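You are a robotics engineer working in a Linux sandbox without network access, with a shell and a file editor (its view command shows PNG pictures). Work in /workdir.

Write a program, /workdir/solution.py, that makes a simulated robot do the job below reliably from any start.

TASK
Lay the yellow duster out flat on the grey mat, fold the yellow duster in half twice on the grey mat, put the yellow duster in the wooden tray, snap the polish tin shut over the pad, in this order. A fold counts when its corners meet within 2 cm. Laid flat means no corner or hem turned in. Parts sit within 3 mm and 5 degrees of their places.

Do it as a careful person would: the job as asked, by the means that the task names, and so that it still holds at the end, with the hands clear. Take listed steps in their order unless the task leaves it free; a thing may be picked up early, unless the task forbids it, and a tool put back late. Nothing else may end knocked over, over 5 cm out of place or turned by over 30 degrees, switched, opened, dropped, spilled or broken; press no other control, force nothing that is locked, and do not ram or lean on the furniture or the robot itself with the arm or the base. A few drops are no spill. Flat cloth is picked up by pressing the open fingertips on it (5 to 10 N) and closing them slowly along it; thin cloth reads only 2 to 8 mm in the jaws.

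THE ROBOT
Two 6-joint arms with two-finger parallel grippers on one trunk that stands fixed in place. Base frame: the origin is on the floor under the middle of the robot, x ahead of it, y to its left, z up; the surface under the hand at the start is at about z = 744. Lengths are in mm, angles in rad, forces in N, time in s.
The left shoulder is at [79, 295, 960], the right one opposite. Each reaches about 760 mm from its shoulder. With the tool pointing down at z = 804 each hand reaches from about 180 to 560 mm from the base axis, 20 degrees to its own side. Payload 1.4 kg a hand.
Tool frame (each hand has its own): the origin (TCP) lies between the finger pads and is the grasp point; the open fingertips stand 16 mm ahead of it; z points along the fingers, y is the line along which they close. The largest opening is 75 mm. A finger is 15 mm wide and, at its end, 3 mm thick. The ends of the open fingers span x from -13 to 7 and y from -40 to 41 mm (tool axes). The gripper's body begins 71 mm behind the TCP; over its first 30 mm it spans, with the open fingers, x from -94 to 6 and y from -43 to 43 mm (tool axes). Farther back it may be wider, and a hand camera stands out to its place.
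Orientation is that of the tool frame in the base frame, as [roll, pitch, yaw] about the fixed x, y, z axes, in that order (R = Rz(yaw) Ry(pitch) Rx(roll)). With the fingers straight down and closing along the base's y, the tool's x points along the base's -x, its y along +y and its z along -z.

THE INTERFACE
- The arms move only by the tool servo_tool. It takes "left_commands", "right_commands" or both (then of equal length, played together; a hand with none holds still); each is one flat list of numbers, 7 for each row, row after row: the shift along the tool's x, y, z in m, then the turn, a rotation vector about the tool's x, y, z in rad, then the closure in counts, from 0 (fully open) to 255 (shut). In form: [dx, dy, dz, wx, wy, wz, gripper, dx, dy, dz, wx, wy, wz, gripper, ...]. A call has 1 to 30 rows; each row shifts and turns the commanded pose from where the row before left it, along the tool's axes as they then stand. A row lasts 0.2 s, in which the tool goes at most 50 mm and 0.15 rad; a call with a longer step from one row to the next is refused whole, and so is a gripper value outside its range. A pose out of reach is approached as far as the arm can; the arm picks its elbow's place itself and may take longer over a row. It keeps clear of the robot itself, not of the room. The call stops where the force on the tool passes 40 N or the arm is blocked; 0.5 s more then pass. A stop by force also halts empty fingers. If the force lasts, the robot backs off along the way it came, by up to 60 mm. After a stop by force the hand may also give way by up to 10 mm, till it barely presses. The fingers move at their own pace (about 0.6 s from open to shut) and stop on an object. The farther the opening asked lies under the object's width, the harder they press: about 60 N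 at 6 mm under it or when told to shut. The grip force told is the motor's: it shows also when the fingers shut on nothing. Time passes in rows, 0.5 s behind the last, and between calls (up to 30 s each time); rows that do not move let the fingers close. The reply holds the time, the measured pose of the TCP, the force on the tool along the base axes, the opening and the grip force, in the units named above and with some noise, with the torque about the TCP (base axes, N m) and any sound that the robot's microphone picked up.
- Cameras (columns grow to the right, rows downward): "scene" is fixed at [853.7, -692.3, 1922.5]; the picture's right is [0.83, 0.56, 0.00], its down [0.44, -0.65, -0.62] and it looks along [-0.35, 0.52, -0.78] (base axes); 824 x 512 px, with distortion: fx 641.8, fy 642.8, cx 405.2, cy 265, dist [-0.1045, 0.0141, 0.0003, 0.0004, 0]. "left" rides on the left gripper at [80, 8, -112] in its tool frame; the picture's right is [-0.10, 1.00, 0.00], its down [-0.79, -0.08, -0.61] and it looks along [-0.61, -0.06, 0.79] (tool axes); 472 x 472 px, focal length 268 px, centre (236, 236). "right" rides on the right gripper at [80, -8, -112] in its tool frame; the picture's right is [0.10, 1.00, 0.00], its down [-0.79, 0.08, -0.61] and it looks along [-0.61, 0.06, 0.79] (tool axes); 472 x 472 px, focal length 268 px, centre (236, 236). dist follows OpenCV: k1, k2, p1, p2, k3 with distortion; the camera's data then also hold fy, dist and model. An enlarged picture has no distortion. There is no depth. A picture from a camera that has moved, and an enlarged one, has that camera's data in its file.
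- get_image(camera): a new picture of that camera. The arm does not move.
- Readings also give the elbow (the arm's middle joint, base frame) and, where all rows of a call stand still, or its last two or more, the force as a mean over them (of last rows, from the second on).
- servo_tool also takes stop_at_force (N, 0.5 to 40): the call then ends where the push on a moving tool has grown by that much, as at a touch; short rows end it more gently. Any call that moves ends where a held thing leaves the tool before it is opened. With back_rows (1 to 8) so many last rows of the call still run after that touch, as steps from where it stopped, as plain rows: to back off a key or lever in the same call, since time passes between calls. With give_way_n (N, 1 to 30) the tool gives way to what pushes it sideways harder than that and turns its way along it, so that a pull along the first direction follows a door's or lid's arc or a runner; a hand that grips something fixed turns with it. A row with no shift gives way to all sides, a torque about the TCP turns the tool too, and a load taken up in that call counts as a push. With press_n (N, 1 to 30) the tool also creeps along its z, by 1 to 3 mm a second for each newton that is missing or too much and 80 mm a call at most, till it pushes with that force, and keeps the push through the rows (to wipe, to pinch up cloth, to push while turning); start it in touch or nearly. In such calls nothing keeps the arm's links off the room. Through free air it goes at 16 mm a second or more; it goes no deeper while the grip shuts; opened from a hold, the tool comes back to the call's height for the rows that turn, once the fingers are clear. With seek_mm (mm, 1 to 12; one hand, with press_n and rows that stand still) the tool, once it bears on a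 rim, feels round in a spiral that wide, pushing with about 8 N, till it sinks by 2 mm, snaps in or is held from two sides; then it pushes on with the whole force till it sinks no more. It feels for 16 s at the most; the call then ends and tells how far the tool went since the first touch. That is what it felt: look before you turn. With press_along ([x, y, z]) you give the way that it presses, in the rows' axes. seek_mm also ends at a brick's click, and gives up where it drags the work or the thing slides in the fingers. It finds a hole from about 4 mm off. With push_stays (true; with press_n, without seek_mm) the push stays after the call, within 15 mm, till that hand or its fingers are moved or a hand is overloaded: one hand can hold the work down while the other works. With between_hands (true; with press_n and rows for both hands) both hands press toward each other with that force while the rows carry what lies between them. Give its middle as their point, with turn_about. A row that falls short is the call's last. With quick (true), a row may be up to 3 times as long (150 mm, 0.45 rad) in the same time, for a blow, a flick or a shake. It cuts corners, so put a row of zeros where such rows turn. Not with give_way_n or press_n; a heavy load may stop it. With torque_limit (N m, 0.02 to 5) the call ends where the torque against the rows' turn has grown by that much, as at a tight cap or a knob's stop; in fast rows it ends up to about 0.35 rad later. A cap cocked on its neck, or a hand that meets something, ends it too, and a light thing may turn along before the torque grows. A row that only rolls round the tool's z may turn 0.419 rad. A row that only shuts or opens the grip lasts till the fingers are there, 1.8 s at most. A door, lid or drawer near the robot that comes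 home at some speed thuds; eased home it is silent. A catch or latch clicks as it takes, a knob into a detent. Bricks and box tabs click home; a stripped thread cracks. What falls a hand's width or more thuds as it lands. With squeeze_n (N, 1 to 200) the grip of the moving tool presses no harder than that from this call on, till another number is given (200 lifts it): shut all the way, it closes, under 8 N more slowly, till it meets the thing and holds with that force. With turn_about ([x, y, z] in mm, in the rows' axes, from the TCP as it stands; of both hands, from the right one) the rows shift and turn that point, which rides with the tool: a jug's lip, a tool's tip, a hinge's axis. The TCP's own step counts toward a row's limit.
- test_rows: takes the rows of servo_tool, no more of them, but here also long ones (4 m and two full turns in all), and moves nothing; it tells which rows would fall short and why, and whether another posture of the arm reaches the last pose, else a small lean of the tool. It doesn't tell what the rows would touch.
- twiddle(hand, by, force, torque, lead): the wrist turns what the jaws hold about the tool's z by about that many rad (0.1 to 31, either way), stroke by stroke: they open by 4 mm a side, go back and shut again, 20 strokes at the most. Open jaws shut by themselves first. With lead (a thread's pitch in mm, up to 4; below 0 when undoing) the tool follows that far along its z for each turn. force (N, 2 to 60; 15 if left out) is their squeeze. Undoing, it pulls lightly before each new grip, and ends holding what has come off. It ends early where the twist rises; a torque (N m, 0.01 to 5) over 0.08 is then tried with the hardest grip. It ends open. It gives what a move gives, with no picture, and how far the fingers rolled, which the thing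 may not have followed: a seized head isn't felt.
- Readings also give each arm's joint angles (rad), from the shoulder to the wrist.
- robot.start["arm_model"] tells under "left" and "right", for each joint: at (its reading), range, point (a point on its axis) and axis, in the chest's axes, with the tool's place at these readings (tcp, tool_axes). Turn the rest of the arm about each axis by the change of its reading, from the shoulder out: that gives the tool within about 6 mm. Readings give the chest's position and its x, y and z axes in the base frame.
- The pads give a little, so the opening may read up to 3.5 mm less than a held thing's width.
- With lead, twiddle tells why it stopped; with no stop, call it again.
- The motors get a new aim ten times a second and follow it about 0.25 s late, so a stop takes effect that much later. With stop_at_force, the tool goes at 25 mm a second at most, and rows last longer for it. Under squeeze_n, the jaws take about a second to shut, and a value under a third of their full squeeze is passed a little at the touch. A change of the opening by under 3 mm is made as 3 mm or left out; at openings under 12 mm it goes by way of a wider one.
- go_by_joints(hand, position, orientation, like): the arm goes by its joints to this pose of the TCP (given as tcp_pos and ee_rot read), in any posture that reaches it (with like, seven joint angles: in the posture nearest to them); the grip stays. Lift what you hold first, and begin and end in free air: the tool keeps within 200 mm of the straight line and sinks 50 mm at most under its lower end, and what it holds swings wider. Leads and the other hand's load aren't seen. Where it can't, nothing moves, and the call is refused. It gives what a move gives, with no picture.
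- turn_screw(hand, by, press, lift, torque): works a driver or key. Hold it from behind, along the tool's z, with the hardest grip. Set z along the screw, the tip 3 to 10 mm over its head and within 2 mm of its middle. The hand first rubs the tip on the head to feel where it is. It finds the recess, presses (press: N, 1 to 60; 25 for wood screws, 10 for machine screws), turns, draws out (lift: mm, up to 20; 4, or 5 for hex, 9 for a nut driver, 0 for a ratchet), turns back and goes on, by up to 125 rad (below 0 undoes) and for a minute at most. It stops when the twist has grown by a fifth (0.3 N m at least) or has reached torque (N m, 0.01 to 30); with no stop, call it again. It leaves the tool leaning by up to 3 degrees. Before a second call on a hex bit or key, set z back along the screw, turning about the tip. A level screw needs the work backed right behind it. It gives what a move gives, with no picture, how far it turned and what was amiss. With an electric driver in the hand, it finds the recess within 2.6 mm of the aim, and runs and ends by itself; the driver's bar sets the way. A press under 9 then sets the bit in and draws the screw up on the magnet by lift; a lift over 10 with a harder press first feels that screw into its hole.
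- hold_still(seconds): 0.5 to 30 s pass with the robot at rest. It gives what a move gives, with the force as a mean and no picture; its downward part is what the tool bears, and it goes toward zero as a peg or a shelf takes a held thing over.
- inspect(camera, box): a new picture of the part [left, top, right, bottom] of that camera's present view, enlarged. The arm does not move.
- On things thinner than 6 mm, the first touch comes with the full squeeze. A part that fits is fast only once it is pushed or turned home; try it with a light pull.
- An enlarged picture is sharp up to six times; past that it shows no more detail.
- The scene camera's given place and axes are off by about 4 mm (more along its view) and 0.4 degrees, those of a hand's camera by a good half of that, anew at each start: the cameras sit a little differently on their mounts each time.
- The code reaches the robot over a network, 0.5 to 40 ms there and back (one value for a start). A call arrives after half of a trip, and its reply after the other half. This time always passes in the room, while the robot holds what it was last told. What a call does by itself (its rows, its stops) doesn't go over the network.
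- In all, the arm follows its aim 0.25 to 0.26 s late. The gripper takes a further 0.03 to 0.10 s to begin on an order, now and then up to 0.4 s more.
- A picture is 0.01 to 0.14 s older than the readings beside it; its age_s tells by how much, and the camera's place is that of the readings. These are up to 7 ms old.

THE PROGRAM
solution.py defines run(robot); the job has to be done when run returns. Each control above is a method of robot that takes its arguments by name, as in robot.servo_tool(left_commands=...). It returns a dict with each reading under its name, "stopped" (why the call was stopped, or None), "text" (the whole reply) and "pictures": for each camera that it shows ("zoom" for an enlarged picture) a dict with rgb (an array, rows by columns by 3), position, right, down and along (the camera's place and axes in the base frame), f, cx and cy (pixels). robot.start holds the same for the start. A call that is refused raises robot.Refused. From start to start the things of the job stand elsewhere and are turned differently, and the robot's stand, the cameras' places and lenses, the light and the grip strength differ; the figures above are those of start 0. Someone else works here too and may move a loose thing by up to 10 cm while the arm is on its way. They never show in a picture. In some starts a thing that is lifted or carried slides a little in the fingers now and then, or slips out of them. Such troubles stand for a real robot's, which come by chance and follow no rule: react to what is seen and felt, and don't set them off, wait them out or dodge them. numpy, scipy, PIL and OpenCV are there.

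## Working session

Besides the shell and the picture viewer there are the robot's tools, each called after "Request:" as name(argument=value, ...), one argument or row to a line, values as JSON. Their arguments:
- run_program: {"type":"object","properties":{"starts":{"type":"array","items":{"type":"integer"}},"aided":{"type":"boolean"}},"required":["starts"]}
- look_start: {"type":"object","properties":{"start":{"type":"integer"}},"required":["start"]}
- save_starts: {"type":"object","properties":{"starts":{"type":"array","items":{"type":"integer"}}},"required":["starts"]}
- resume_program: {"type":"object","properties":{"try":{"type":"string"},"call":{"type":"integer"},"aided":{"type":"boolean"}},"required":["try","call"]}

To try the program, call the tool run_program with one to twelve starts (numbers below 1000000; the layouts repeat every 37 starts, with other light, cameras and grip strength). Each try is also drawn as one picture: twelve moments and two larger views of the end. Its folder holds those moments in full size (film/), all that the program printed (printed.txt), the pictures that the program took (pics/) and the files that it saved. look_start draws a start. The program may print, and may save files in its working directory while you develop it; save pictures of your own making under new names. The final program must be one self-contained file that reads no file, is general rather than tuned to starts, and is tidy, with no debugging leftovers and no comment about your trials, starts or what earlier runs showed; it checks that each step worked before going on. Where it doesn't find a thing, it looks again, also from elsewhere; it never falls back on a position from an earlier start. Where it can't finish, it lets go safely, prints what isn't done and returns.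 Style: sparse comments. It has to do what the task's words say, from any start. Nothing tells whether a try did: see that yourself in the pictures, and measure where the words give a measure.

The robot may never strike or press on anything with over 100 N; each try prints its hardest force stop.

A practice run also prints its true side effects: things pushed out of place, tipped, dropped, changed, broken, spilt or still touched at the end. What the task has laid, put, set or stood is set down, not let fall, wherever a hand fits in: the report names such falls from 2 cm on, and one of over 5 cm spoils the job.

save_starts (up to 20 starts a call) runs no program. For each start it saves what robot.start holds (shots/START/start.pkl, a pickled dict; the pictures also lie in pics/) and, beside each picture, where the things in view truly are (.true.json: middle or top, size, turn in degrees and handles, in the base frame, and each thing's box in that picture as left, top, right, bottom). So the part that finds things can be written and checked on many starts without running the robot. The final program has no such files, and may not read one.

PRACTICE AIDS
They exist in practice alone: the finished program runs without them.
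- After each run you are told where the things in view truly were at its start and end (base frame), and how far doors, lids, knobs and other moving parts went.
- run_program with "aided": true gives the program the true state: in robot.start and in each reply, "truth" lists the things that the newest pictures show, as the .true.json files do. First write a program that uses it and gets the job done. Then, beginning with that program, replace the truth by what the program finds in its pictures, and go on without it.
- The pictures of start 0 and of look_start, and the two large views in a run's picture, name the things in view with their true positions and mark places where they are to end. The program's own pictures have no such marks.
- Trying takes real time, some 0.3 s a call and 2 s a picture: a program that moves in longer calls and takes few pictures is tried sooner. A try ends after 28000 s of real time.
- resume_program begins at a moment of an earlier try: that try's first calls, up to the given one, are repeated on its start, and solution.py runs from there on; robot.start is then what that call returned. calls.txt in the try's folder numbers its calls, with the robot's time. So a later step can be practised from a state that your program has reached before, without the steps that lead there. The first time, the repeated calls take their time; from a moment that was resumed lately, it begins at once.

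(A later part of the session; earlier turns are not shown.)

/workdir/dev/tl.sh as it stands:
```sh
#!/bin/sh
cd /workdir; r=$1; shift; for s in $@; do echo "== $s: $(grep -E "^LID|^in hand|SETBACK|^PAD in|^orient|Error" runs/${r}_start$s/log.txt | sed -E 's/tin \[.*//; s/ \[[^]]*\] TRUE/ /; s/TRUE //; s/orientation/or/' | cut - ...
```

Request:
run_program(
  starts=[0,1,2,3,4,5,9,10,16,19,29,28],
  aided=true,
)

```text
start 0: the program ran to its end; ended at 304 s after 272 calls; force stops 0; side effects: none; picture: runs/045_start0/film.png
truly, at the start (base frame, mm): yellow duster middle [376.0, 24.0, 762.0], its own corners [[350.0, 71.0, 746.0], [274.0, -15.0, 731.0], [392.0, 24.0, 775.0], [497.0, 88.0, 741.0]], 29% lying open; grey mat top [545.0, -175.0, 744.0], turned -90.0 degrees; wooden tray top [560.0, 220.0, 746.0], turned -90.0 degrees; polish tin middle [387.0, 241.0, 763.0], turned -81.0 degrees; round pad middle [351.0, 147.0, 748.0], turned 101.0 degrees; polish tin lid middle [346.0, 335.0, 746.0], turned -28.0 degrees; wooden tray middle [560.0, 220.0, 755.0], turned -90.0 degrees
truly, at the end (base frame, mm): yellow duster middle [564.0, 225.0, 752.0], its own corners [[652.0, 155.0, 758.0], [641.0, 179.0, 760.0], [647.0, 129.0, 747.0], [649.0, 149.0, 747.0]], 26% lying open; grey mat top [545.0, -175.0, 744.0], turned -90.0 degrees; wooden tray top [559.0, 216.0, 746.0], turned -89.0 degrees; polish tin middle [385.0, 239.0, 763.0], turned -80.0 degrees; polish tin lid middle [385.0, 239.0, 781.0], turned -31.0 degrees; wooden tray middle [559.0, 216.0, 755.0], turned -89.0 degrees; left chest side middle [545.0, -555.0, 813.0], turned -90.0 degrees; chest cover board middle [395.0, -615.0, 757.0], turned -90.0 degrees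; chest partition middle [545.0, -615.0, 796.0], turned -90.0 degrees

start 1: the program ran to its end; ended at 440 s after 365 calls; force stops 0; side effects: none; picture: runs/045_start1/film.png
truly, at the start (base frame, mm): yellow duster middle [459.0, -40.0, 766.0], its own corners [[419.0, -21.0, 749.0], [383.0, -115.0, 747.0], [460.0, -57.0, 791.0], [523.0, 47.0, 785.0]], 26% lying open; grey mat top [595.0, -225.0, 744.0], turned -90.0 degrees; wooden tray top [610.0, 170.0, 746.0], turned -90.0 degrees; polish tin middle [435.0, 135.0, 763.0], turned -71.0 degrees; round pad middle [362.0, 67.0, 748.0], turned -17.0 degrees; polish tin lid middle [422.0, 259.0, 746.0], turned -117.0 degrees; wooden tray middle [610.0, 170.0, 755.0], turned -90.0 degrees
truly, at the end (base frame, mm): yellow duster middle [552.0, -197.0, 753.0], its own corners [[598.0, -327.0, 748.0], [522.0, -366.0, 750.0], [433.0, -49.0, 748.0], [565.0, -46.0, 756.0]], 47% lying open; grey mat top [595.0, -225.0, 744.0], turned -90.0 degrees; wooden tray top [610.0, 170.0, 746.0], turned -90.0 degrees; polish tin middle [435.0, 135.0, 763.0], turned -71.0 degrees; polish tin lid middle [435.0, 135.0, 781.0], turned -116.0 degrees; wooden tray middle [610.0, 170.0, 755.0], turned -90.0 degrees

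start 2: the program ran to its end; ended at 476 s after 397 calls; force stops 0; side effects: none; picture: runs/045_start2/film.png
truly, at the start (base frame, mm): yellow duster middle [457.0, -2.0, 767.0], its own corners [[429.0, 36.0, 748.0], [360.0, -41.0, 756.0], [452.0, -18.0, 803.0], [579.0, 76.0, 747.0]], 26% lying open; grey mat top [545.0, -125.0, 744.0], turned -90.0 degrees; wooden tray top [560.0, 270.0, 746.0], turned -90.0 degrees; polish tin middle [365.0, 301.0, 763.0], turned 13.0 degrees; round pad middle [383.0, 193.0, 748.0], turned -48.0 degrees; polish tin lid middle [382.0, 429.0, 746.0], turned 132.0 degrees; wooden tray middle [560.0, 270.0, 755.0], turned -90.0 degrees
truly, at the end (base frame, mm): yellow duster middle [510.0, -105.0, 748.0], its own corners [[405.0, -276.0, 755.0], [540.0, -262.0, 746.0], [539.0, 72.0, 756.0], [430.0, 59.0, 745.0]], 57% lying open; grey mat top [545.0, -125.0, 744.0], turned -90.0 degrees; wooden tray top [560.0, 270.0, 746.0], turned -90.0 degrees; polish tin middle [366.0, 301.0, 763.0], turned 14.0 degrees; polish tin lid middle [366.0, 301.0, 781.0], turned 132.0 degrees; left chest side middle [545.0, -505.0, 813.0], turned -90.0 degrees; wooden tray middle [560.0, 270.0, 755.0], turned -90.0 degrees; chest cover board middle [395.0, -565.0, 757.0], turned -90.0 degrees; chest partition middle [545.0, -565.0, 796.0], turned -90.0 degrees; right chest side middle [545.0, -625.0, 813.0], turned -90.0 degrees

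start 3: the program ran to its end; ended at 459 s after 399 calls; force stops 0; side effects: none; picture: runs/045_start3/film.png
truly, at the start (base frame, mm): yellow duster middle [429.0, -57.0, 765.0], its own corners [[398.0, -18.0, 746.0], [331.0, -108.0, 746.0], [433.0, -54.0, 776.0], [549.0, -18.0, 746.0]], 25% lying open; grey mat top [495.0, -175.0, 744.0], turned -90.0 degrees; wooden tray top [510.0, 220.0, 746.0], turned -90.0 degrees; polish tin middle [269.0, 237.0, 763.0], turned -148.0 degrees; round pad middle [338.0, 120.0, 748.0], turned 163.0 degrees; polish tin lid middle [333.0, 366.0, 746.0], turned 95.0 degrees; wooden tray middle [510.0, 220.0, 755.0], turned -90.0 degrees
truly, at the end (base frame, mm): yellow duster middle [569.0, -213.0, 754.0], its own corners [[552.0, 20.0, 745.0], [538.0, -251.0, 745.0], [523.0, -393.0, 745.0], [458.0, -234.0, 745.0]], 33% lying open; grey mat top [495.0, -175.0, 744.0], turned -90.0 degrees; wooden tray top [510.0, 220.0, 746.0], turned -90.0 degrees; polish tin middle [267.0, 237.0, 763.0], turned -148.0 degrees; polish tin lid middle [267.0, 237.0, 781.0], turned 95.0 degrees; left chest side middle [495.0, -555.0, 813.0], turned -90.0 degrees; wooden tray middle [510.0, 220.0, 755.0], turned -90.0 degrees; chest cover board middle [345.0, -615.0, 757.0], turned -90.0 degrees; chest partition middle [495.0, -615.0, 796.0], turned -90.0 degrees

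start 4: the program ran to its end; ended at 499 s after 404 calls; force stops 0; side effects: none; picture: runs/045_start4/film.png
truly, at the start (base frame, mm): yellow duster middle [446.0, -37.0, 766.0], its own corners [[408.0, 0.0, 745.0], [347.0, -96.0, 750.0], [481.0, -39.0, 785.0], [552.0, 23.0, 745.0]], 27% lying open; grey mat top [545.0, -225.0, 744.0], turned -90.0 degrees; wooden tray top [560.0, 170.0, 746.0], turned -90.0 degrees; polish tin middle [394.0, 84.0, 763.0], turned 6.0 degrees; round pad middle [335.0, 321.0, 748.0], turned 94.0 degrees; polish tin lid middle [376.0, 245.0, 746.0], turned -91.0 degrees; wooden tray middle [560.0, 170.0, 755.0], turned -90.0 degrees
truly, at the end (base frame, mm): yellow duster middle [500.0, -163.0, 746.0], its own corners [[668.0, 16.0, 764.0], [321.0, 13.0, 745.0], [325.0, -344.0, 746.0], [652.0, -314.0, 758.0]], 99% lying open; grey mat top [545.0, -225.0, 744.0], turned -90.0 degrees; wooden tray top [560.0, 170.0, 746.0], turned -90.0 degrees; polish tin middle [393.0, 85.0, 763.0], turned 5.0 degrees; polish tin lid middle [393.0, 85.0, 781.0], turned -90.0 degrees; wooden tray middle [560.0, 170.0, 755.0], turned -90.0 degrees; left chest side middle [545.0, -605.0, 813.0], turned -90.0 degrees

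start 5: the program ran to its end; ended at 300 s after 261 calls; force stops 0; side effects: none; picture: runs/045_start5/film.png
truly, at the start (base frame, mm): yellow duster middle [335.0, 16.0, 763.0], its own corners [[310.0, 67.0, 745.0], [239.0, -24.0, 745.0], [318.0, -130.0, 769.0], [449.0, 93.0, 749.0]], 32% lying open; grey mat top [495.0, -125.0, 744.0], turned -90.0 degrees; wooden tray top [510.0, 270.0, 746.0], turned -90.0 degrees; polish tin middle [334.0, 260.0, 763.0], turned -91.0 degrees; round pad middle [269.0, 171.0, 748.0], turned -172.0 degrees; polish tin lid middle [342.0, 363.0, 746.0], turned -3.0 degrees; wooden tray middle [510.0, 270.0, 755.0], turned -90.0 degrees
truly, at the end (base frame, mm): yellow duster middle [510.0, 294.0, 751.0], its own corners [[597.0, 231.0, 762.0], [587.0, 210.0, 758.0], [602.0, 216.0, 750.0], [602.0, 211.0, 748.0]], 26% lying open; grey mat top [495.0, -125.0, 744.0], turned -90.0 degrees; wooden tray top [510.0, 270.0, 746.0], turned -90.0 degrees; polish tin middle [333.0, 260.0, 763.0], turned -91.0 degrees; round pad middle [334.0, 260.0, 774.0], turned -171.0 degrees; polish tin lid middle [333.0, 260.0, 781.0], turned -3.0 degrees; left chest side middle [495.0, -505.0, 813.0], turned -90.0 degrees; wooden tray middle [510.0, 270.0, 755.0], turned -90.0 degrees; chest cover board middle [345.0, -565.0, 757.0], turned -90.0 degrees; chest partition middle [495.0, -565.0, 796.0], turned -90.0 degrees; right chest side middle [495.0, -625.0, 813.0], turned -90.0 degrees; board holder middle [520.0, -565.0, 751.0], turned -90.0 degrees; chest backboard middle [576.0, -565.0, 789.0], turned -90.0 degrees

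start 9: the program ran to its end; ended at 442 s after 376 calls; force stops 0; side effects: none; picture: runs/045_start9/film.png
truly, at the start (base frame, mm): yellow duster middle [345.0, 156.0, 768.0], its own corners [[300.0, 179.0, 745.0], [281.0, 69.0, 748.0], [360.0, 161.0, 791.0], [415.0, 282.0, 756.0]], 23% lying open; grey mat top [495.0, -75.0, 744.0], turned -90.0 degrees; wooden tray top [510.0, 320.0, 746.0], turned -90.0 degrees; polish tin middle [328.0, 301.0, 763.0], turned -25.0 degrees; round pad middle [285.0, 220.0, 748.0], turned -46.0 degrees; polish tin lid middle [327.0, 412.0, 746.0], turned -157.0 degrees; wooden tray middle [510.0, 320.0, 755.0], turned -90.0 degrees
truly, at the end (base frame, mm): yellow duster middle [539.0, -59.0, 753.0], its own corners [[466.0, -6.0, 746.0], [545.0, -288.0, 758.0], [447.0, -109.0, 745.0], [597.0, 140.0, 752.0]], 44% lying open; grey mat top [495.0, -75.0, 744.0], turned -90.0 degrees; wooden tray top [510.0, 320.0, 746.0], turned -90.0 degrees; polish tin middle [328.0, 300.0, 763.0], turned -25.0 degrees; round pad middle [326.0, 301.0, 774.0], turned -46.0 degrees; polish tin lid middle [328.0, 300.0, 781.0], turned -157.0 degrees; left chest side middle [495.0, -455.0, 813.0], turned -90.0 degrees; wooden tray middle [510.0, 320.0, 755.0], turned -90.0 degrees; chest cover board middle [345.0, -515.0, 757.0], turned -90.0 degrees; chest partition middle [495.0, -515.0, 796.0], turned -90.0 degrees; right chest side middle [495.0, -575.0, 813.0], turned -90.0 degrees; board holder middle [520.0, -515.0, 751.0], turned -90.0 degrees; chest backboard middle [576.0, -515.0, 789.0], turned -90.0 degrees

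start 10: the program ran to its end; ended at 303 s after 250 calls; force stops 0; side effects: none; picture: runs/045_start10/film.png
truly, at the start (base frame, mm): yellow duster middle [326.0, -26.0, 766.0], its own corners [[289.0, 23.0, 745.0], [215.0, -69.0, 748.0], [345.0, -32.0, 761.0], [451.0, 49.0, 750.0]], 28% lying open; grey mat top [445.0, -225.0, 744.0], turned -90.0 degrees; wooden tray top [460.0, 170.0, 746.0], turned -90.0 degrees; polish tin middle [265.0, 192.0, 763.0], turned 65.0 degrees; round pad middle [234.0, 77.0, 748.0], turned -95.0 degrees; polish tin lid middle [264.0, 343.0, 746.0], turned 173.0 degrees; wooden tray middle [460.0, 170.0, 755.0], turned -90.0 degrees
truly, at the end (base frame, mm): yellow duster middle [447.0, 182.0, 750.0], its own corners [[518.0, 87.0, 761.0], [516.0, 104.0, 758.0], [519.0, 82.0, 747.0], [519.0, 86.0, 750.0]], 26% lying open; grey mat top [445.0, -225.0, 744.0], turned -90.0 degrees; wooden tray top [460.0, 170.0, 746.0], turned -90.0 degrees; polish tin middle [265.0, 192.0, 763.0], turned 65.0 degrees; round pad middle [234.0, 77.0, 748.0], turned -95.0 degrees; polish tin lid middle [264.0, 343.0, 746.0], turned 173.0 degrees; wooden tray middle [460.0, 170.0, 755.0], turned -90.0 degrees; left chest side middle [445.0, -605.0, 813.0], turned -90.0 degrees; chest partition middle [445.0, -665.0, 796.0], turned -90.0 degrees
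<run_path>.Setback: the fingers do not get round the pad

start 16: the program ran to its end; ended at 500 s after 420 calls; force stops 0; side effects: none; picture: runs/045_start16/film.png
truly, at the start (base frame, mm): yellow duster middle [509.0, -31.0, 765.0], its own corners [[468.0, 5.0, 748.0], [428.0, -91.0, 747.0], [493.0, -88.0, 755.0], [621.0, 87.0, 748.0]], 30% lying open; grey mat top [595.0, -125.0, 744.0], turned -90.0 degrees; wooden tray top [610.0, 270.0, 746.0], turned -90.0 degrees; polish tin middle [411.0, 404.0, 763.0], turned 100.0 degrees; round pad middle [409.0, 202.0, 748.0], turned 9.0 degrees; polish tin lid middle [410.0, 313.0, 746.0], turned 39.0 degrees; wooden tray middle [610.0, 270.0, 755.0], turned -90.0 degrees
truly, at the end (base frame, mm): yellow duster middle [595.0, -138.0, 755.0], its own corners [[508.0, -226.0, 745.0], [591.0, -202.0, 745.0], [585.0, 92.0, 757.0], [538.0, -90.0, 748.0]], 31% lying open; grey mat top [595.0, -125.0, 744.0], turned -90.0 degrees; wooden tray top [610.0, 270.0, 746.0], turned -90.0 degrees; polish tin middle [411.0, 404.0, 763.0], turned 100.0 degrees; round pad middle [446.0, 354.0, 748.0], turned -1.0 degrees; polish tin lid middle [410.0, 313.0, 746.0], turned 39.0 degrees; chest cover board middle [445.0, -565.0, 757.0], turned -90.0 degrees; left chest side middle [595.0, -505.0, 813.0], turned -90.0 degrees; wooden tray middle [610.0, 270.0, 755.0], turned -90.0 degrees; chest partition middle [595.0, -565.0, 796.0], turned -90.0 degrees
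<run_path>.Setback: the pad is not in the fingers

start 19: the program ran to its end; ended at 334 s after 300 calls; force stops 0; side effects: none; picture: runs/045_start19/film.png
truly, at the start (base frame, mm): yellow duster middle [484.0, 108.0, 765.0], its own corners [[455.0, 147.0, 750.0], [389.0, 40.0, 748.0], [508.0, 113.0, 778.0], [587.0, 199.0, 779.0]], 25% lying open; grey mat top [595.0, -75.0, 744.0], turned -90.0 degrees; wooden tray top [610.0, 320.0, 746.0], turned -90.0 degrees; polish tin middle [400.0, 286.0, 763.0], turned -21.0 degrees; round pad middle [408.0, 207.0, 748.0], turned -90.0 degrees; polish tin lid middle [428.0, 373.0, 746.0], turned -93.0 degrees; wooden tray middle [610.0, 320.0, 755.0], turned -90.0 degrees
truly, at the end (base frame, mm): yellow duster middle [613.0, 310.0, 752.0], its own corners [[698.0, 215.0, 750.0], [681.0, 217.0, 749.0], [681.0, 219.0, 747.0], [702.0, 246.0, 769.0]], 26% lying open; grey mat top [595.0, -75.0, 744.0], turned -90.0 degrees; wooden tray top [610.0, 320.0, 746.0], turned -90.0 degrees; polish tin middle [400.0, 286.0, 763.0], turned -21.0 degrees; polish tin lid middle [400.0, 286.0, 781.0], turned -93.0 degrees; chest cover board middle [445.0, -515.0, 757.0], turned -90.0 degrees; left chest side middle [595.0, -455.0, 813.0], turned -90.0 degrees; wooden tray middle [610.0, 320.0, 755.0], turned -90.0 degrees; chest partition middle [595.0, -515.0, 796.0], turned -90.0 degrees

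start 29: the program ran to its end; ended at 310 s after 278 calls; force stops 0; side effects: none; picture: runs/045_start29/film.png
truly, at the start (base frame, mm): yellow duster middle [370.0, 11.0, 767.0], its own corners [[338.0, 49.0, 747.0], [275.0, -32.0, 756.0], [410.0, 2.0, 800.0], [467.0, 106.0, 745.0]], 23% lying open; grey mat top [445.0, -125.0, 744.0], turned -90.0 degrees; wooden tray top [460.0, 270.0, 746.0], turned -90.0 degrees; polish tin middle [266.0, 242.0, 763.0], turned 109.0 degrees; round pad middle [274.0, 166.0, 748.0], turned 174.0 degrees; polish tin lid middle [275.0, 406.0, 746.0], turned 97.0 degrees; wooden tray middle [460.0, 270.0, 755.0], turned -90.0 degrees
truly, at the end (base frame, mm): yellow duster middle [463.0, 285.0, 750.0], its own corners [[550.0, 201.0, 749.0], [549.0, 201.0, 747.0], [559.0, 222.0, 763.0], [545.0, 200.0, 750.0]], 25% lying open; grey mat top [445.0, -125.0, 744.0], turned -90.0 degrees; wooden tray top [460.0, 270.0, 746.0], turned -90.0 degrees; polish tin middle [265.0, 242.0, 763.0], turned 108.0 degrees; round pad middle [265.0, 243.0, 774.0], turned 174.0 degrees; polish tin lid middle [265.0, 242.0, 781.0], turned 97.0 degrees; left chest side middle [445.0, -505.0, 813.0], turned -90.0 degrees; wooden tray middle [460.0, 270.0, 755.0], turned -90.0 degrees; chest partition middle [445.0, -565.0, 796.0], turned -90.0 degrees; chest cover board middle [295.0, -565.0, 757.0], turned -90.0 degrees; right chest side middle [445.0, -625.0, 813.0], turned -90.0 degrees; chest backboard middle [527.0, -565.0, 789.0], turned -90.0 degrees; board holder middle [470.0, -565.0, 751.0], turned -90.0 degrees

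start 28: the program ran to its end; ended at 184 s after 144 calls; force stops 1, the hardest at 40 N; side effects: none; picture: runs/045_start28/film.png
truly, at the start (base frame, mm): yellow duster middle [377.0, 22.0, 766.0], its own corners [[358.0, 66.0, 752.0], [271.0, 9.0, 749.0], [381.0, 7.0, 787.0], [506.0, 78.0, 752.0]], 27% lying open; grey mat top [332.0, -226.0, 744.0], turned -135.0 degrees; wooden tray top [622.0, 42.0, 746.0], turned -135.0 degrees; polish tin middle [516.0, 236.0, 763.0], turned 16.0 degrees; round pad middle [445.0, 126.0, 748.0], turned 138.0 degrees; polish tin lid middle [625.0, 327.0, 746.0], turned 105.0 degrees
truly, at the end (base frame, mm): yellow duster middle [388.0, -327.0, 748.0], its own corners [[284.0, -457.0, 746.0], [283.0, -459.0, 754.0], [503.0, -201.0, 745.0], [508.0, -186.0, 745.0]], 47% lying open; grey mat top [332.0, -226.0, 744.0], turned -135.0 degrees; wooden tray top [622.0, 42.0, 746.0], turned -135.0 degrees; polish tin middle [516.0, 236.0, 763.0], turned 16.0 degrees; round pad middle [445.0, 126.0, 748.0], turned 138.0 degrees; polish tin lid middle [625.0, 327.0, 746.0], turned 105.0 degrees; left chest side middle [64.0, -495.0, 813.0], turned -135.0 degrees; chest partition middle [21.0, -537.0, 796.0], turned -135.0 degrees; board holder middle [39.0, -555.0, 751.0], turned -135.0 degrees; chest cover board middle [-85.0, -431.0, 757.0], turned -135.0 degrees
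<run_path>.Setback: the arm was stopped on its way
```

```bash
cd /workdir; for s in 0 1 2 3 4 5 9 10 16 19 29 28; do echo "== $s: $(grep -E "^LAY|^FETCH|^SETBACK|^GAVE|^FAULT|^SURVEY|^STRIP|^PACK|^STOWED|Error|Watchdog" runs/045_start$s/log.txt | sed -E 's/^LAY pair ([0-9.]+).*/pair\1/; s/^FETCH (l|r)[a-z]* (.).*/fetch\1\2/; s/^SURVEY.* area ([0-9.]+).*/A\1/; s/^(STRIP|PACK|STOWED).*(dent [0-9.]+).*(pairs.*) top.*/\1 \2 \3/; s/SETBACK the/!/' | cut -c1-70 | tr '\n' '|')"; done
```

```text
== 0: A0.29|fetchrF|A0.49|pair2.74|A0.69|LAY out|A1.02|STRIP dent 7.9 pairs [6. 6. 8. 8.] all 360|PACK dent 4.91 pairs [14. 27.  8.  8.] all 34|STOWED dent 15.39 pairs [14. 26. 20. 14.] all 53|! lid is not in the fingers|
== 1: A0.23|fetchrF|A0.52|pair1.75|A0.42|fetchrT|A0.32|pair2.74|A0.54|pair3.55|A0.54|pair2.66|A0.41|pair2.8|A0.4|pair3.0|! way is out of the left arm's reach|A0.33|fetchrT|A0.32|pair1.75|! duster does not lie flat|GAVE UP the duster does not lie flat|
== 2: A0.23|pair2.31|A0.35|fetchlT|A0.36|pair1.89|A0.47|pair2.67|A0.45|pair2.16|A0.47|LAY out|A0.8|pair3.61|A0.42|pair3.41|A0.49|pair2.68|A0.41|pair3.05|! duster does not lie flat|GAVE UP the duster does not lie flat|
== 3: A0.22|fetchrF|A0.38|pair2.44|A0.47|pair2.75|A0.48|LAY out|A0.8|pair3.59|A0.45|pair3.3|! way is out of the left arm's reach|A0.26|pair1.85|A0.32|pair2.19|A0.44|pair3.1|A0.38|pair2.76|! duster does not lie flat|GAVE UP the duster does not lie flat|
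== 4: A0.24|fetchrF|A0.59|pair2.07|A0.37|pair2.26|! way is out of the left arm's reach|A0.33|fetchrT|A0.49|pair1.76|A0.49|pair2.26|A0.28|pair2.61|A0.37|pair2.25|A0.61|LAY out|A1.02|LAY out|! duster does not lie flat|GAVE UP the duster does not lie flat|! tin is not under the pad|
== 5: A0.32|fetchrF|A0.47|pair3.26|A0.63|LAY out|A1.02|STRIP dent 4.23 pairs [17. 17.  6.  6.] all 358|PACK dent 5.56 pairs [19. 18.  5.  5.] all 21|FAULT the second fold is not neat|STOWED dent 9.32 pairs [20. 18.  5.  5.] all 25|
== 9: A0.21|fetchrF|A0.36|pair1.91|A0.33|pair3.17|A0.33|pair2.62|A0.26|fetchrT|A0.23|pair2.43|A0.42|pair2.73|A0.5|pair2.19|A0.52|pair3.19|A0.54|pair2.86|! duster does not lie flat|GAVE UP the duster does not lie flat|
== 10: A0.32|fetchrF|A0.54|pair3.14|A0.66|LAY out|A1.03|STRIP dent 5.02 pairs [3. 3. 7. 7.] all 359|PACK dent 4.95 pairs [16. 16.  9.  9.] all 28|STOWED dent 5.81 pairs [11. 17.  5.  5.] all 25|! fingers do not get round the pad|! fingers do not get round the pad|! fingers do not get round the pad|! fingers do not get round the pad|
== 16: A0.28|pair1.9|A0.41|pair2.6|A0.31|pair2.3|A0.38|pair3.04|A0.33|pair2.26|A0.28|pair2.23|A0.62|pair3.59|A0.55|pair2.62|A0.46|pair2.54|A0.43|pair2.75|! duster does not lie flat|GAVE UP the duster does not lie flat|! pad is not in the fingers|! pad is not in the fingers|! pad is not in the fingers|! pad is not in the fingers|
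== 19: A0.21|fetchrF|A0.51|pair2.81|A0.7|pair4.22|A0.64|LAY out|A1.02|STRIP dent 9.68 pairs [14.  4.  4. 14.] all 359|PACK dent 26.9 pairs [22.  2.  2. 23.] all 27|FAULT the second fold is not neat|STOWED dent 16.31 pairs [17.  3.  3. 37.] all 41|
== 29: A0.2|pair1.98|A0.38|pair2.61|A0.68|LAY out|A1.03|STRIP dent 6.98 pairs [ 5.  5. 31. 31.] all 358|PACK dent 9.77 pairs [ 4.  4. 35.  6.] all 38|STOWED dent 18.04 pairs [ 2.  2. 27.  5.] all 29|
== 28: A0.3|fetchrF|A0.56|pair2.44|! way is out of the right arm's reach|A0.26|fetchrT|A0.34|pair1.9|! way is out of the right arm's reach|! arm was stopped on its way|GAVE UP the arm was stopped on its way|
```

```bash
cd /workdir; python3 dev/seq.py 045 170 -11 1 2 3 4 9 16 0 5 10 19 29
```

```text
(no output)
```

View /workdir/view/a.jpg

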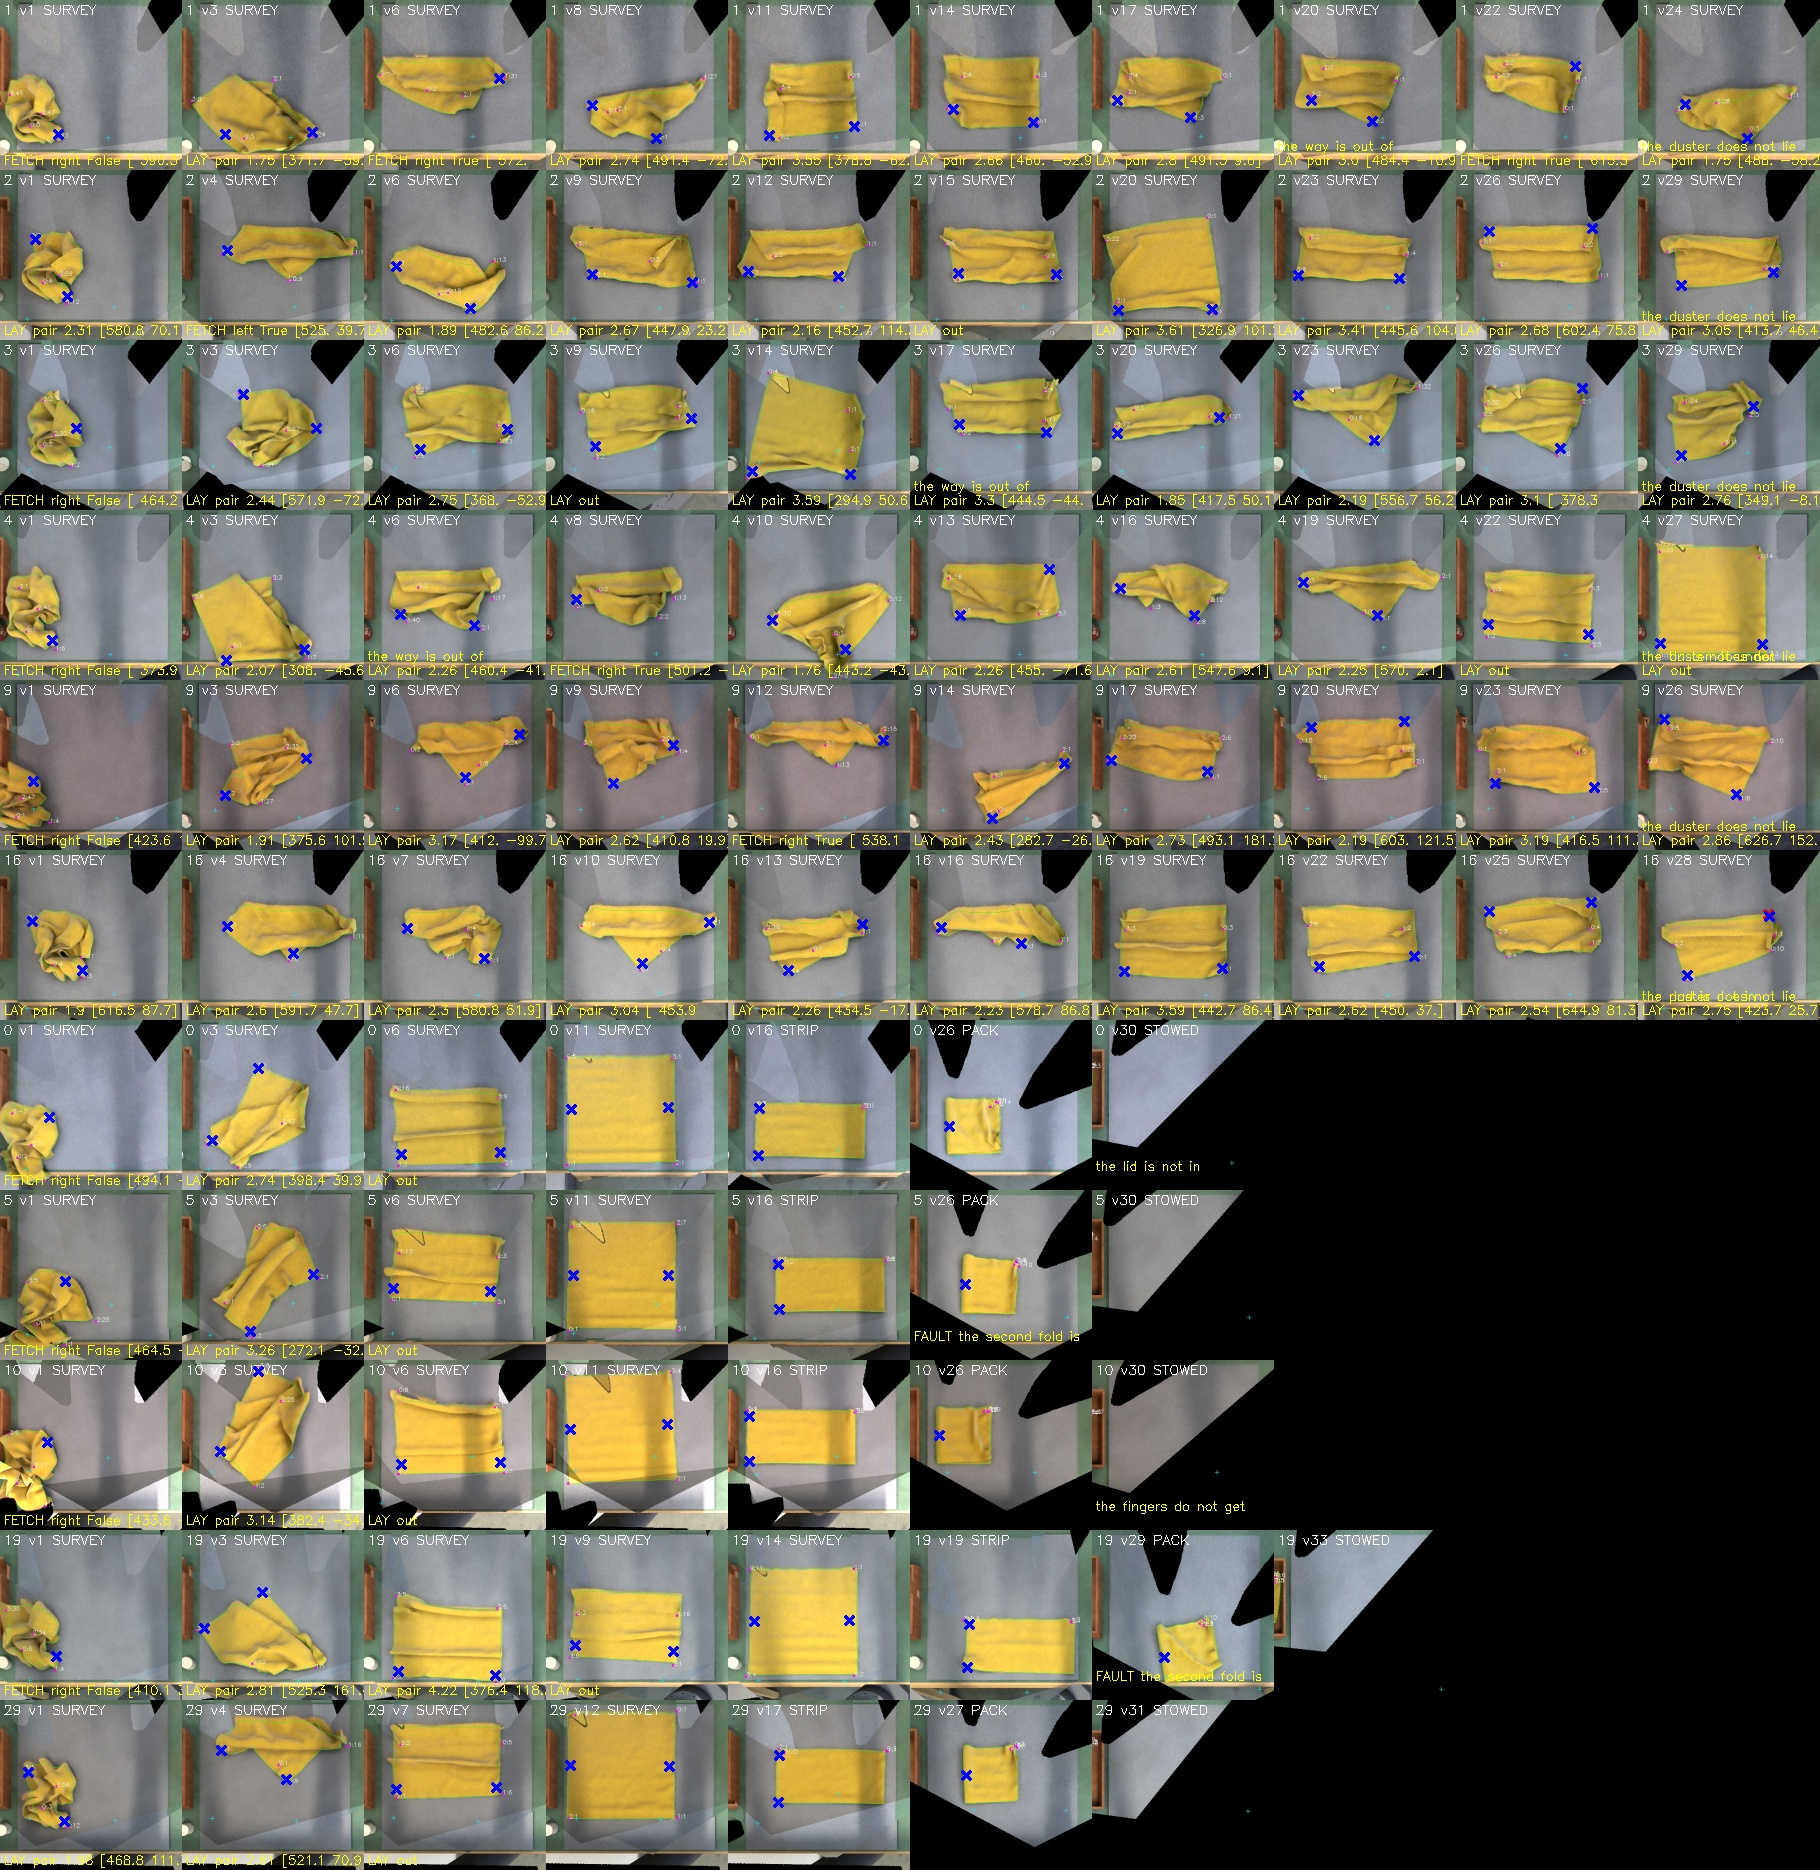

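```bash
cd /workdir; python3 dev/seq.py 045 300 8 2 16; grep -E "^stretch|^SNAP|^LAY|^SURVEY" runs/045_start2/log.txt | sed -E 's/^SURVEY.*TRUE/SURVEY/; s/pairs.*//' | cut -c1-200 | tail -22
```

```text
LAY pair 2.16 [452.7 114.3] [ 436.3 -185.6] q 0.16 0.17 links 0.13 0.09 True
stretch 311.49 4.71
SNAP 14 taut corners [[466, -250, 1135], [490, -318, 911], [492, 6, 847], [482, 69, 1121]] open 0.16 top 1148.0 [ 477.4   50.7 1128.3] [ 478.4 -260.8 1130.7]
SURVEY [[513, -271, 753], [438, -297, 746], [438, 19, 745], [555, 60, 750]] 
LAY out
SNAP 19 taut corners [[475, -196, 841], [486, -220, 1086], [505, 100, 1080], [498, 142, 895]] open 0.1 top 1124.0 [ 500.2  100.2 1107.9] [ 498.3 -235.9 1111.8]
SURVEY [[643, -203, 745], [328, -223, 745], [364, 97, 745], [568, 131, 766]] 
LAY pair 3.61 [326.9 101.2] [ 326.5 -222.7] q 0.89 0.35 links 0.61 0.0 True
stretch 319.57 3.46
SNAP 22 taut corners [[465, -236, 861], [453, -252, 1129], [484, 63, 1078], [508, 103, 910]] open 0.13 top 1148.0 [ 478.9   58.4 1124.7] [ 479.6 -261.2 1127.6]
SURVEY [[437, -230, 746], [521, -259, 748], [576, 59, 746], [467, 104, 752]] 
LAY pair 3.41 [445.6 104.6] [ 441.5 -244.1] q 0.4 0.7 links 0.3 0.47 True
stretch 326.23 4.49
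SNAP 25 taut corners [[470, -260, 1117], [521, -303, 954], [492, 28, 874], [477, 75, 1135]] open 0.16 top 1153.0 [ 475.4   60.  1125.5] [ 477.8 -266.2 1129. ]
SURVEY [[547, -245, 746], [446, -297, 745], [485, 35, 745], [561, 89, 745]] 
LAY pair 2.68 [602.4  75.8] [ 599.1 -284.8] q 0.61 0.78 links 0.6 0.71 True
stretch 355.48 5.35
SNAP 28 taut corners [[414, -233, 1003], [464, -297, 994], [475, 38, 914], [468, 97, 1078]] open 0.15 top 1141.0 [ 475.6   71.9 1129. ] [ 479.2 -283.6 1128.7]
SURVEY [[475, -239, 748], [473, -266, 745], [408, 50, 752], [531, 81, 745]] 
LAY pair 3.05 [413.7  46.4] [ 454.7 -275.3] q 0.97 0.14 links 0.73 0.11 True
stretch 306.23 4.3
SNAP 31 taut corners [[476, -274, 844], [481, -261, 1129], [461, 52, 1125], [533, 60, 849]] open 0.14 top 1147.0 [ 479.6   50.2 1125.8] [ 481.1 -256.  1129.3]
```

View /workdir/view/a.jpg

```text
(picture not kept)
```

```bash
cd /workdir; python3 - <<'E'
import cv2,numpy as np
ims=[]
for f in ['2/v19','2/v22','2/v25','2/v31','3/v13','3/v16','1/v13','1/v16']:
    im=cv2.imread(f'runs/045_start{f}.jpg'); y=(im[...,2].astype(int)-im[...,0]>50)&(im[...,1]>0.68*im[...,2])
    n,l,st,_=cv2.connectedComponentsWithStats(y.astype(np.uint8)); x,yy,w,h,_=st[1+st[1:,4].argmax()]
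    s=max(w,h)//2+20; cx,cy=x+w//2,yy+h//2; im=np.pad(im,((300,300),(300,300),(0,0)))[cy+300-s:cy+300+s,cx+300-s:cx+300+s]
    im=cv2.resize(np.clip(im*1.35,0,255).astype(np.uint8),(480,480)); cv2.putText(im,f,(3,18),0,.6,(255,255,255),1); ims.append(im)
row=[cv2.resize(cv2.imread(f'runs/045_start{f}.jpg')[120:470,100:450],(480,480)) for f in ['2/v20','3/v14','1/v11','1/v14']]
cv2.imwrite('view/a.jpg',np.vstack([np.hstack(ims[:4]),np.hstack(ims[4:]),np.hstack(row)]))
E
for s in 1 3; do grep -E "^stretch|^SNAP|^LAY|^SURVEY" runs/045_start$s/log.txt | sed -E 's/^SURVEY.*TRUE/SURVEY/; s/pairs.*//; s/ q .*//' | cut -c1-170 | sed -n 10,21p; done
```

```text
SNAP 10 taut corners [[479, -308, 1122], [481, -355, 824], [471, -57, 794], [446, -66, 1089]] open 0.11 top 1144.0 [ 477.2  -83.6 1126.2] [ 478.9 -313.8 1124.7]
SURVEY [[582, -327, 749], [423, -350, 745], [380, -92, 746], [543, -96, 748]] 
LAY pair 3.55 [378.8 -62.4] [ 413.4 -352.3]
stretch 274.28 4.63
SNAP 13 taut corners [[526, -351, 831], [474, -334, 1125], [462, -93, 1118], [564, -67, 827]] open 0.13 top 1151.0 [ 478.6  -65.2 1127.9] [ 476.6 -339.5 1126.1]
SURVEY [[433, -343, 745], [584, -341, 747], [583, -93, 752], [478, -44, 752]] 
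LAY pair 2.66 [460.  -52.9] [ 423.3 -339.1]
stretch 292.95 5.07
SNAP 16 taut corners [[473, -344, 1125], [527, -280, 839], [526, -19, 881], [488, -63, 1126]] open 0.16 top 1150.0 [ 480.4  -55.3 1129.2] [ 477.4 -348.3 1128.3]
SURVEY [[582, -354, 745], [442, -259, 747], [528, -39, 745], [582, -41, 748]] 
LAY pair 2.8 [491.3   9.6] [ 434.5 -254.8]
stretch 276.54 3.35
SURVEY [[509, 8, 762], [490, -310, 754], [529, -312, 745], [358, -38, 746]] 
LAY out
SNAP 13 taut corners [[504, -6, 816], [510, -315, 902], [503, -289, 1069], [492, 53, 1102]] open 0.13 top 1132.0 [ 497.4   45.8 1109.2] [ 499.5 -294.4 1110.1]
SURVEY [[640, -8, 748], [514, -271, 745], [383, -280, 745], [292, 61, 745]] 
LAY pair 3.59 [294.9  50.6] [ 297.5 -289.2]
stretch 336.54 3.83
SNAP 16 taut corners [[481, -63, 852], [469, -347, 944], [503, -320, 1111], [458, 11, 1134]] open 0.14 top 1158.0 [ 477.1   10.1 1128.3] [ 483.8 -326.4 1129.9]
SURVEY [[437, -47, 746], [480, -316, 755], [580, -318, 748], [519, -1, 745]] 
LAY pair 3.3 [444.5 -44. ] [ 434.2 -336.2]
stretch 308.09 3.2
SNAP 19 taut corners [[464, -23, 1090], [503, -296, 1150], [487, -262, 836], [494, 29, 920]] open 0.11 top 1162.0 [ 477.8   -6.  1130.6] [ 479.9 -314.1 1128.3]
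SURVEY [[517, -15, 747], [491, -326, 765], [494, -264, 745], [465, 43, 756]] 
```

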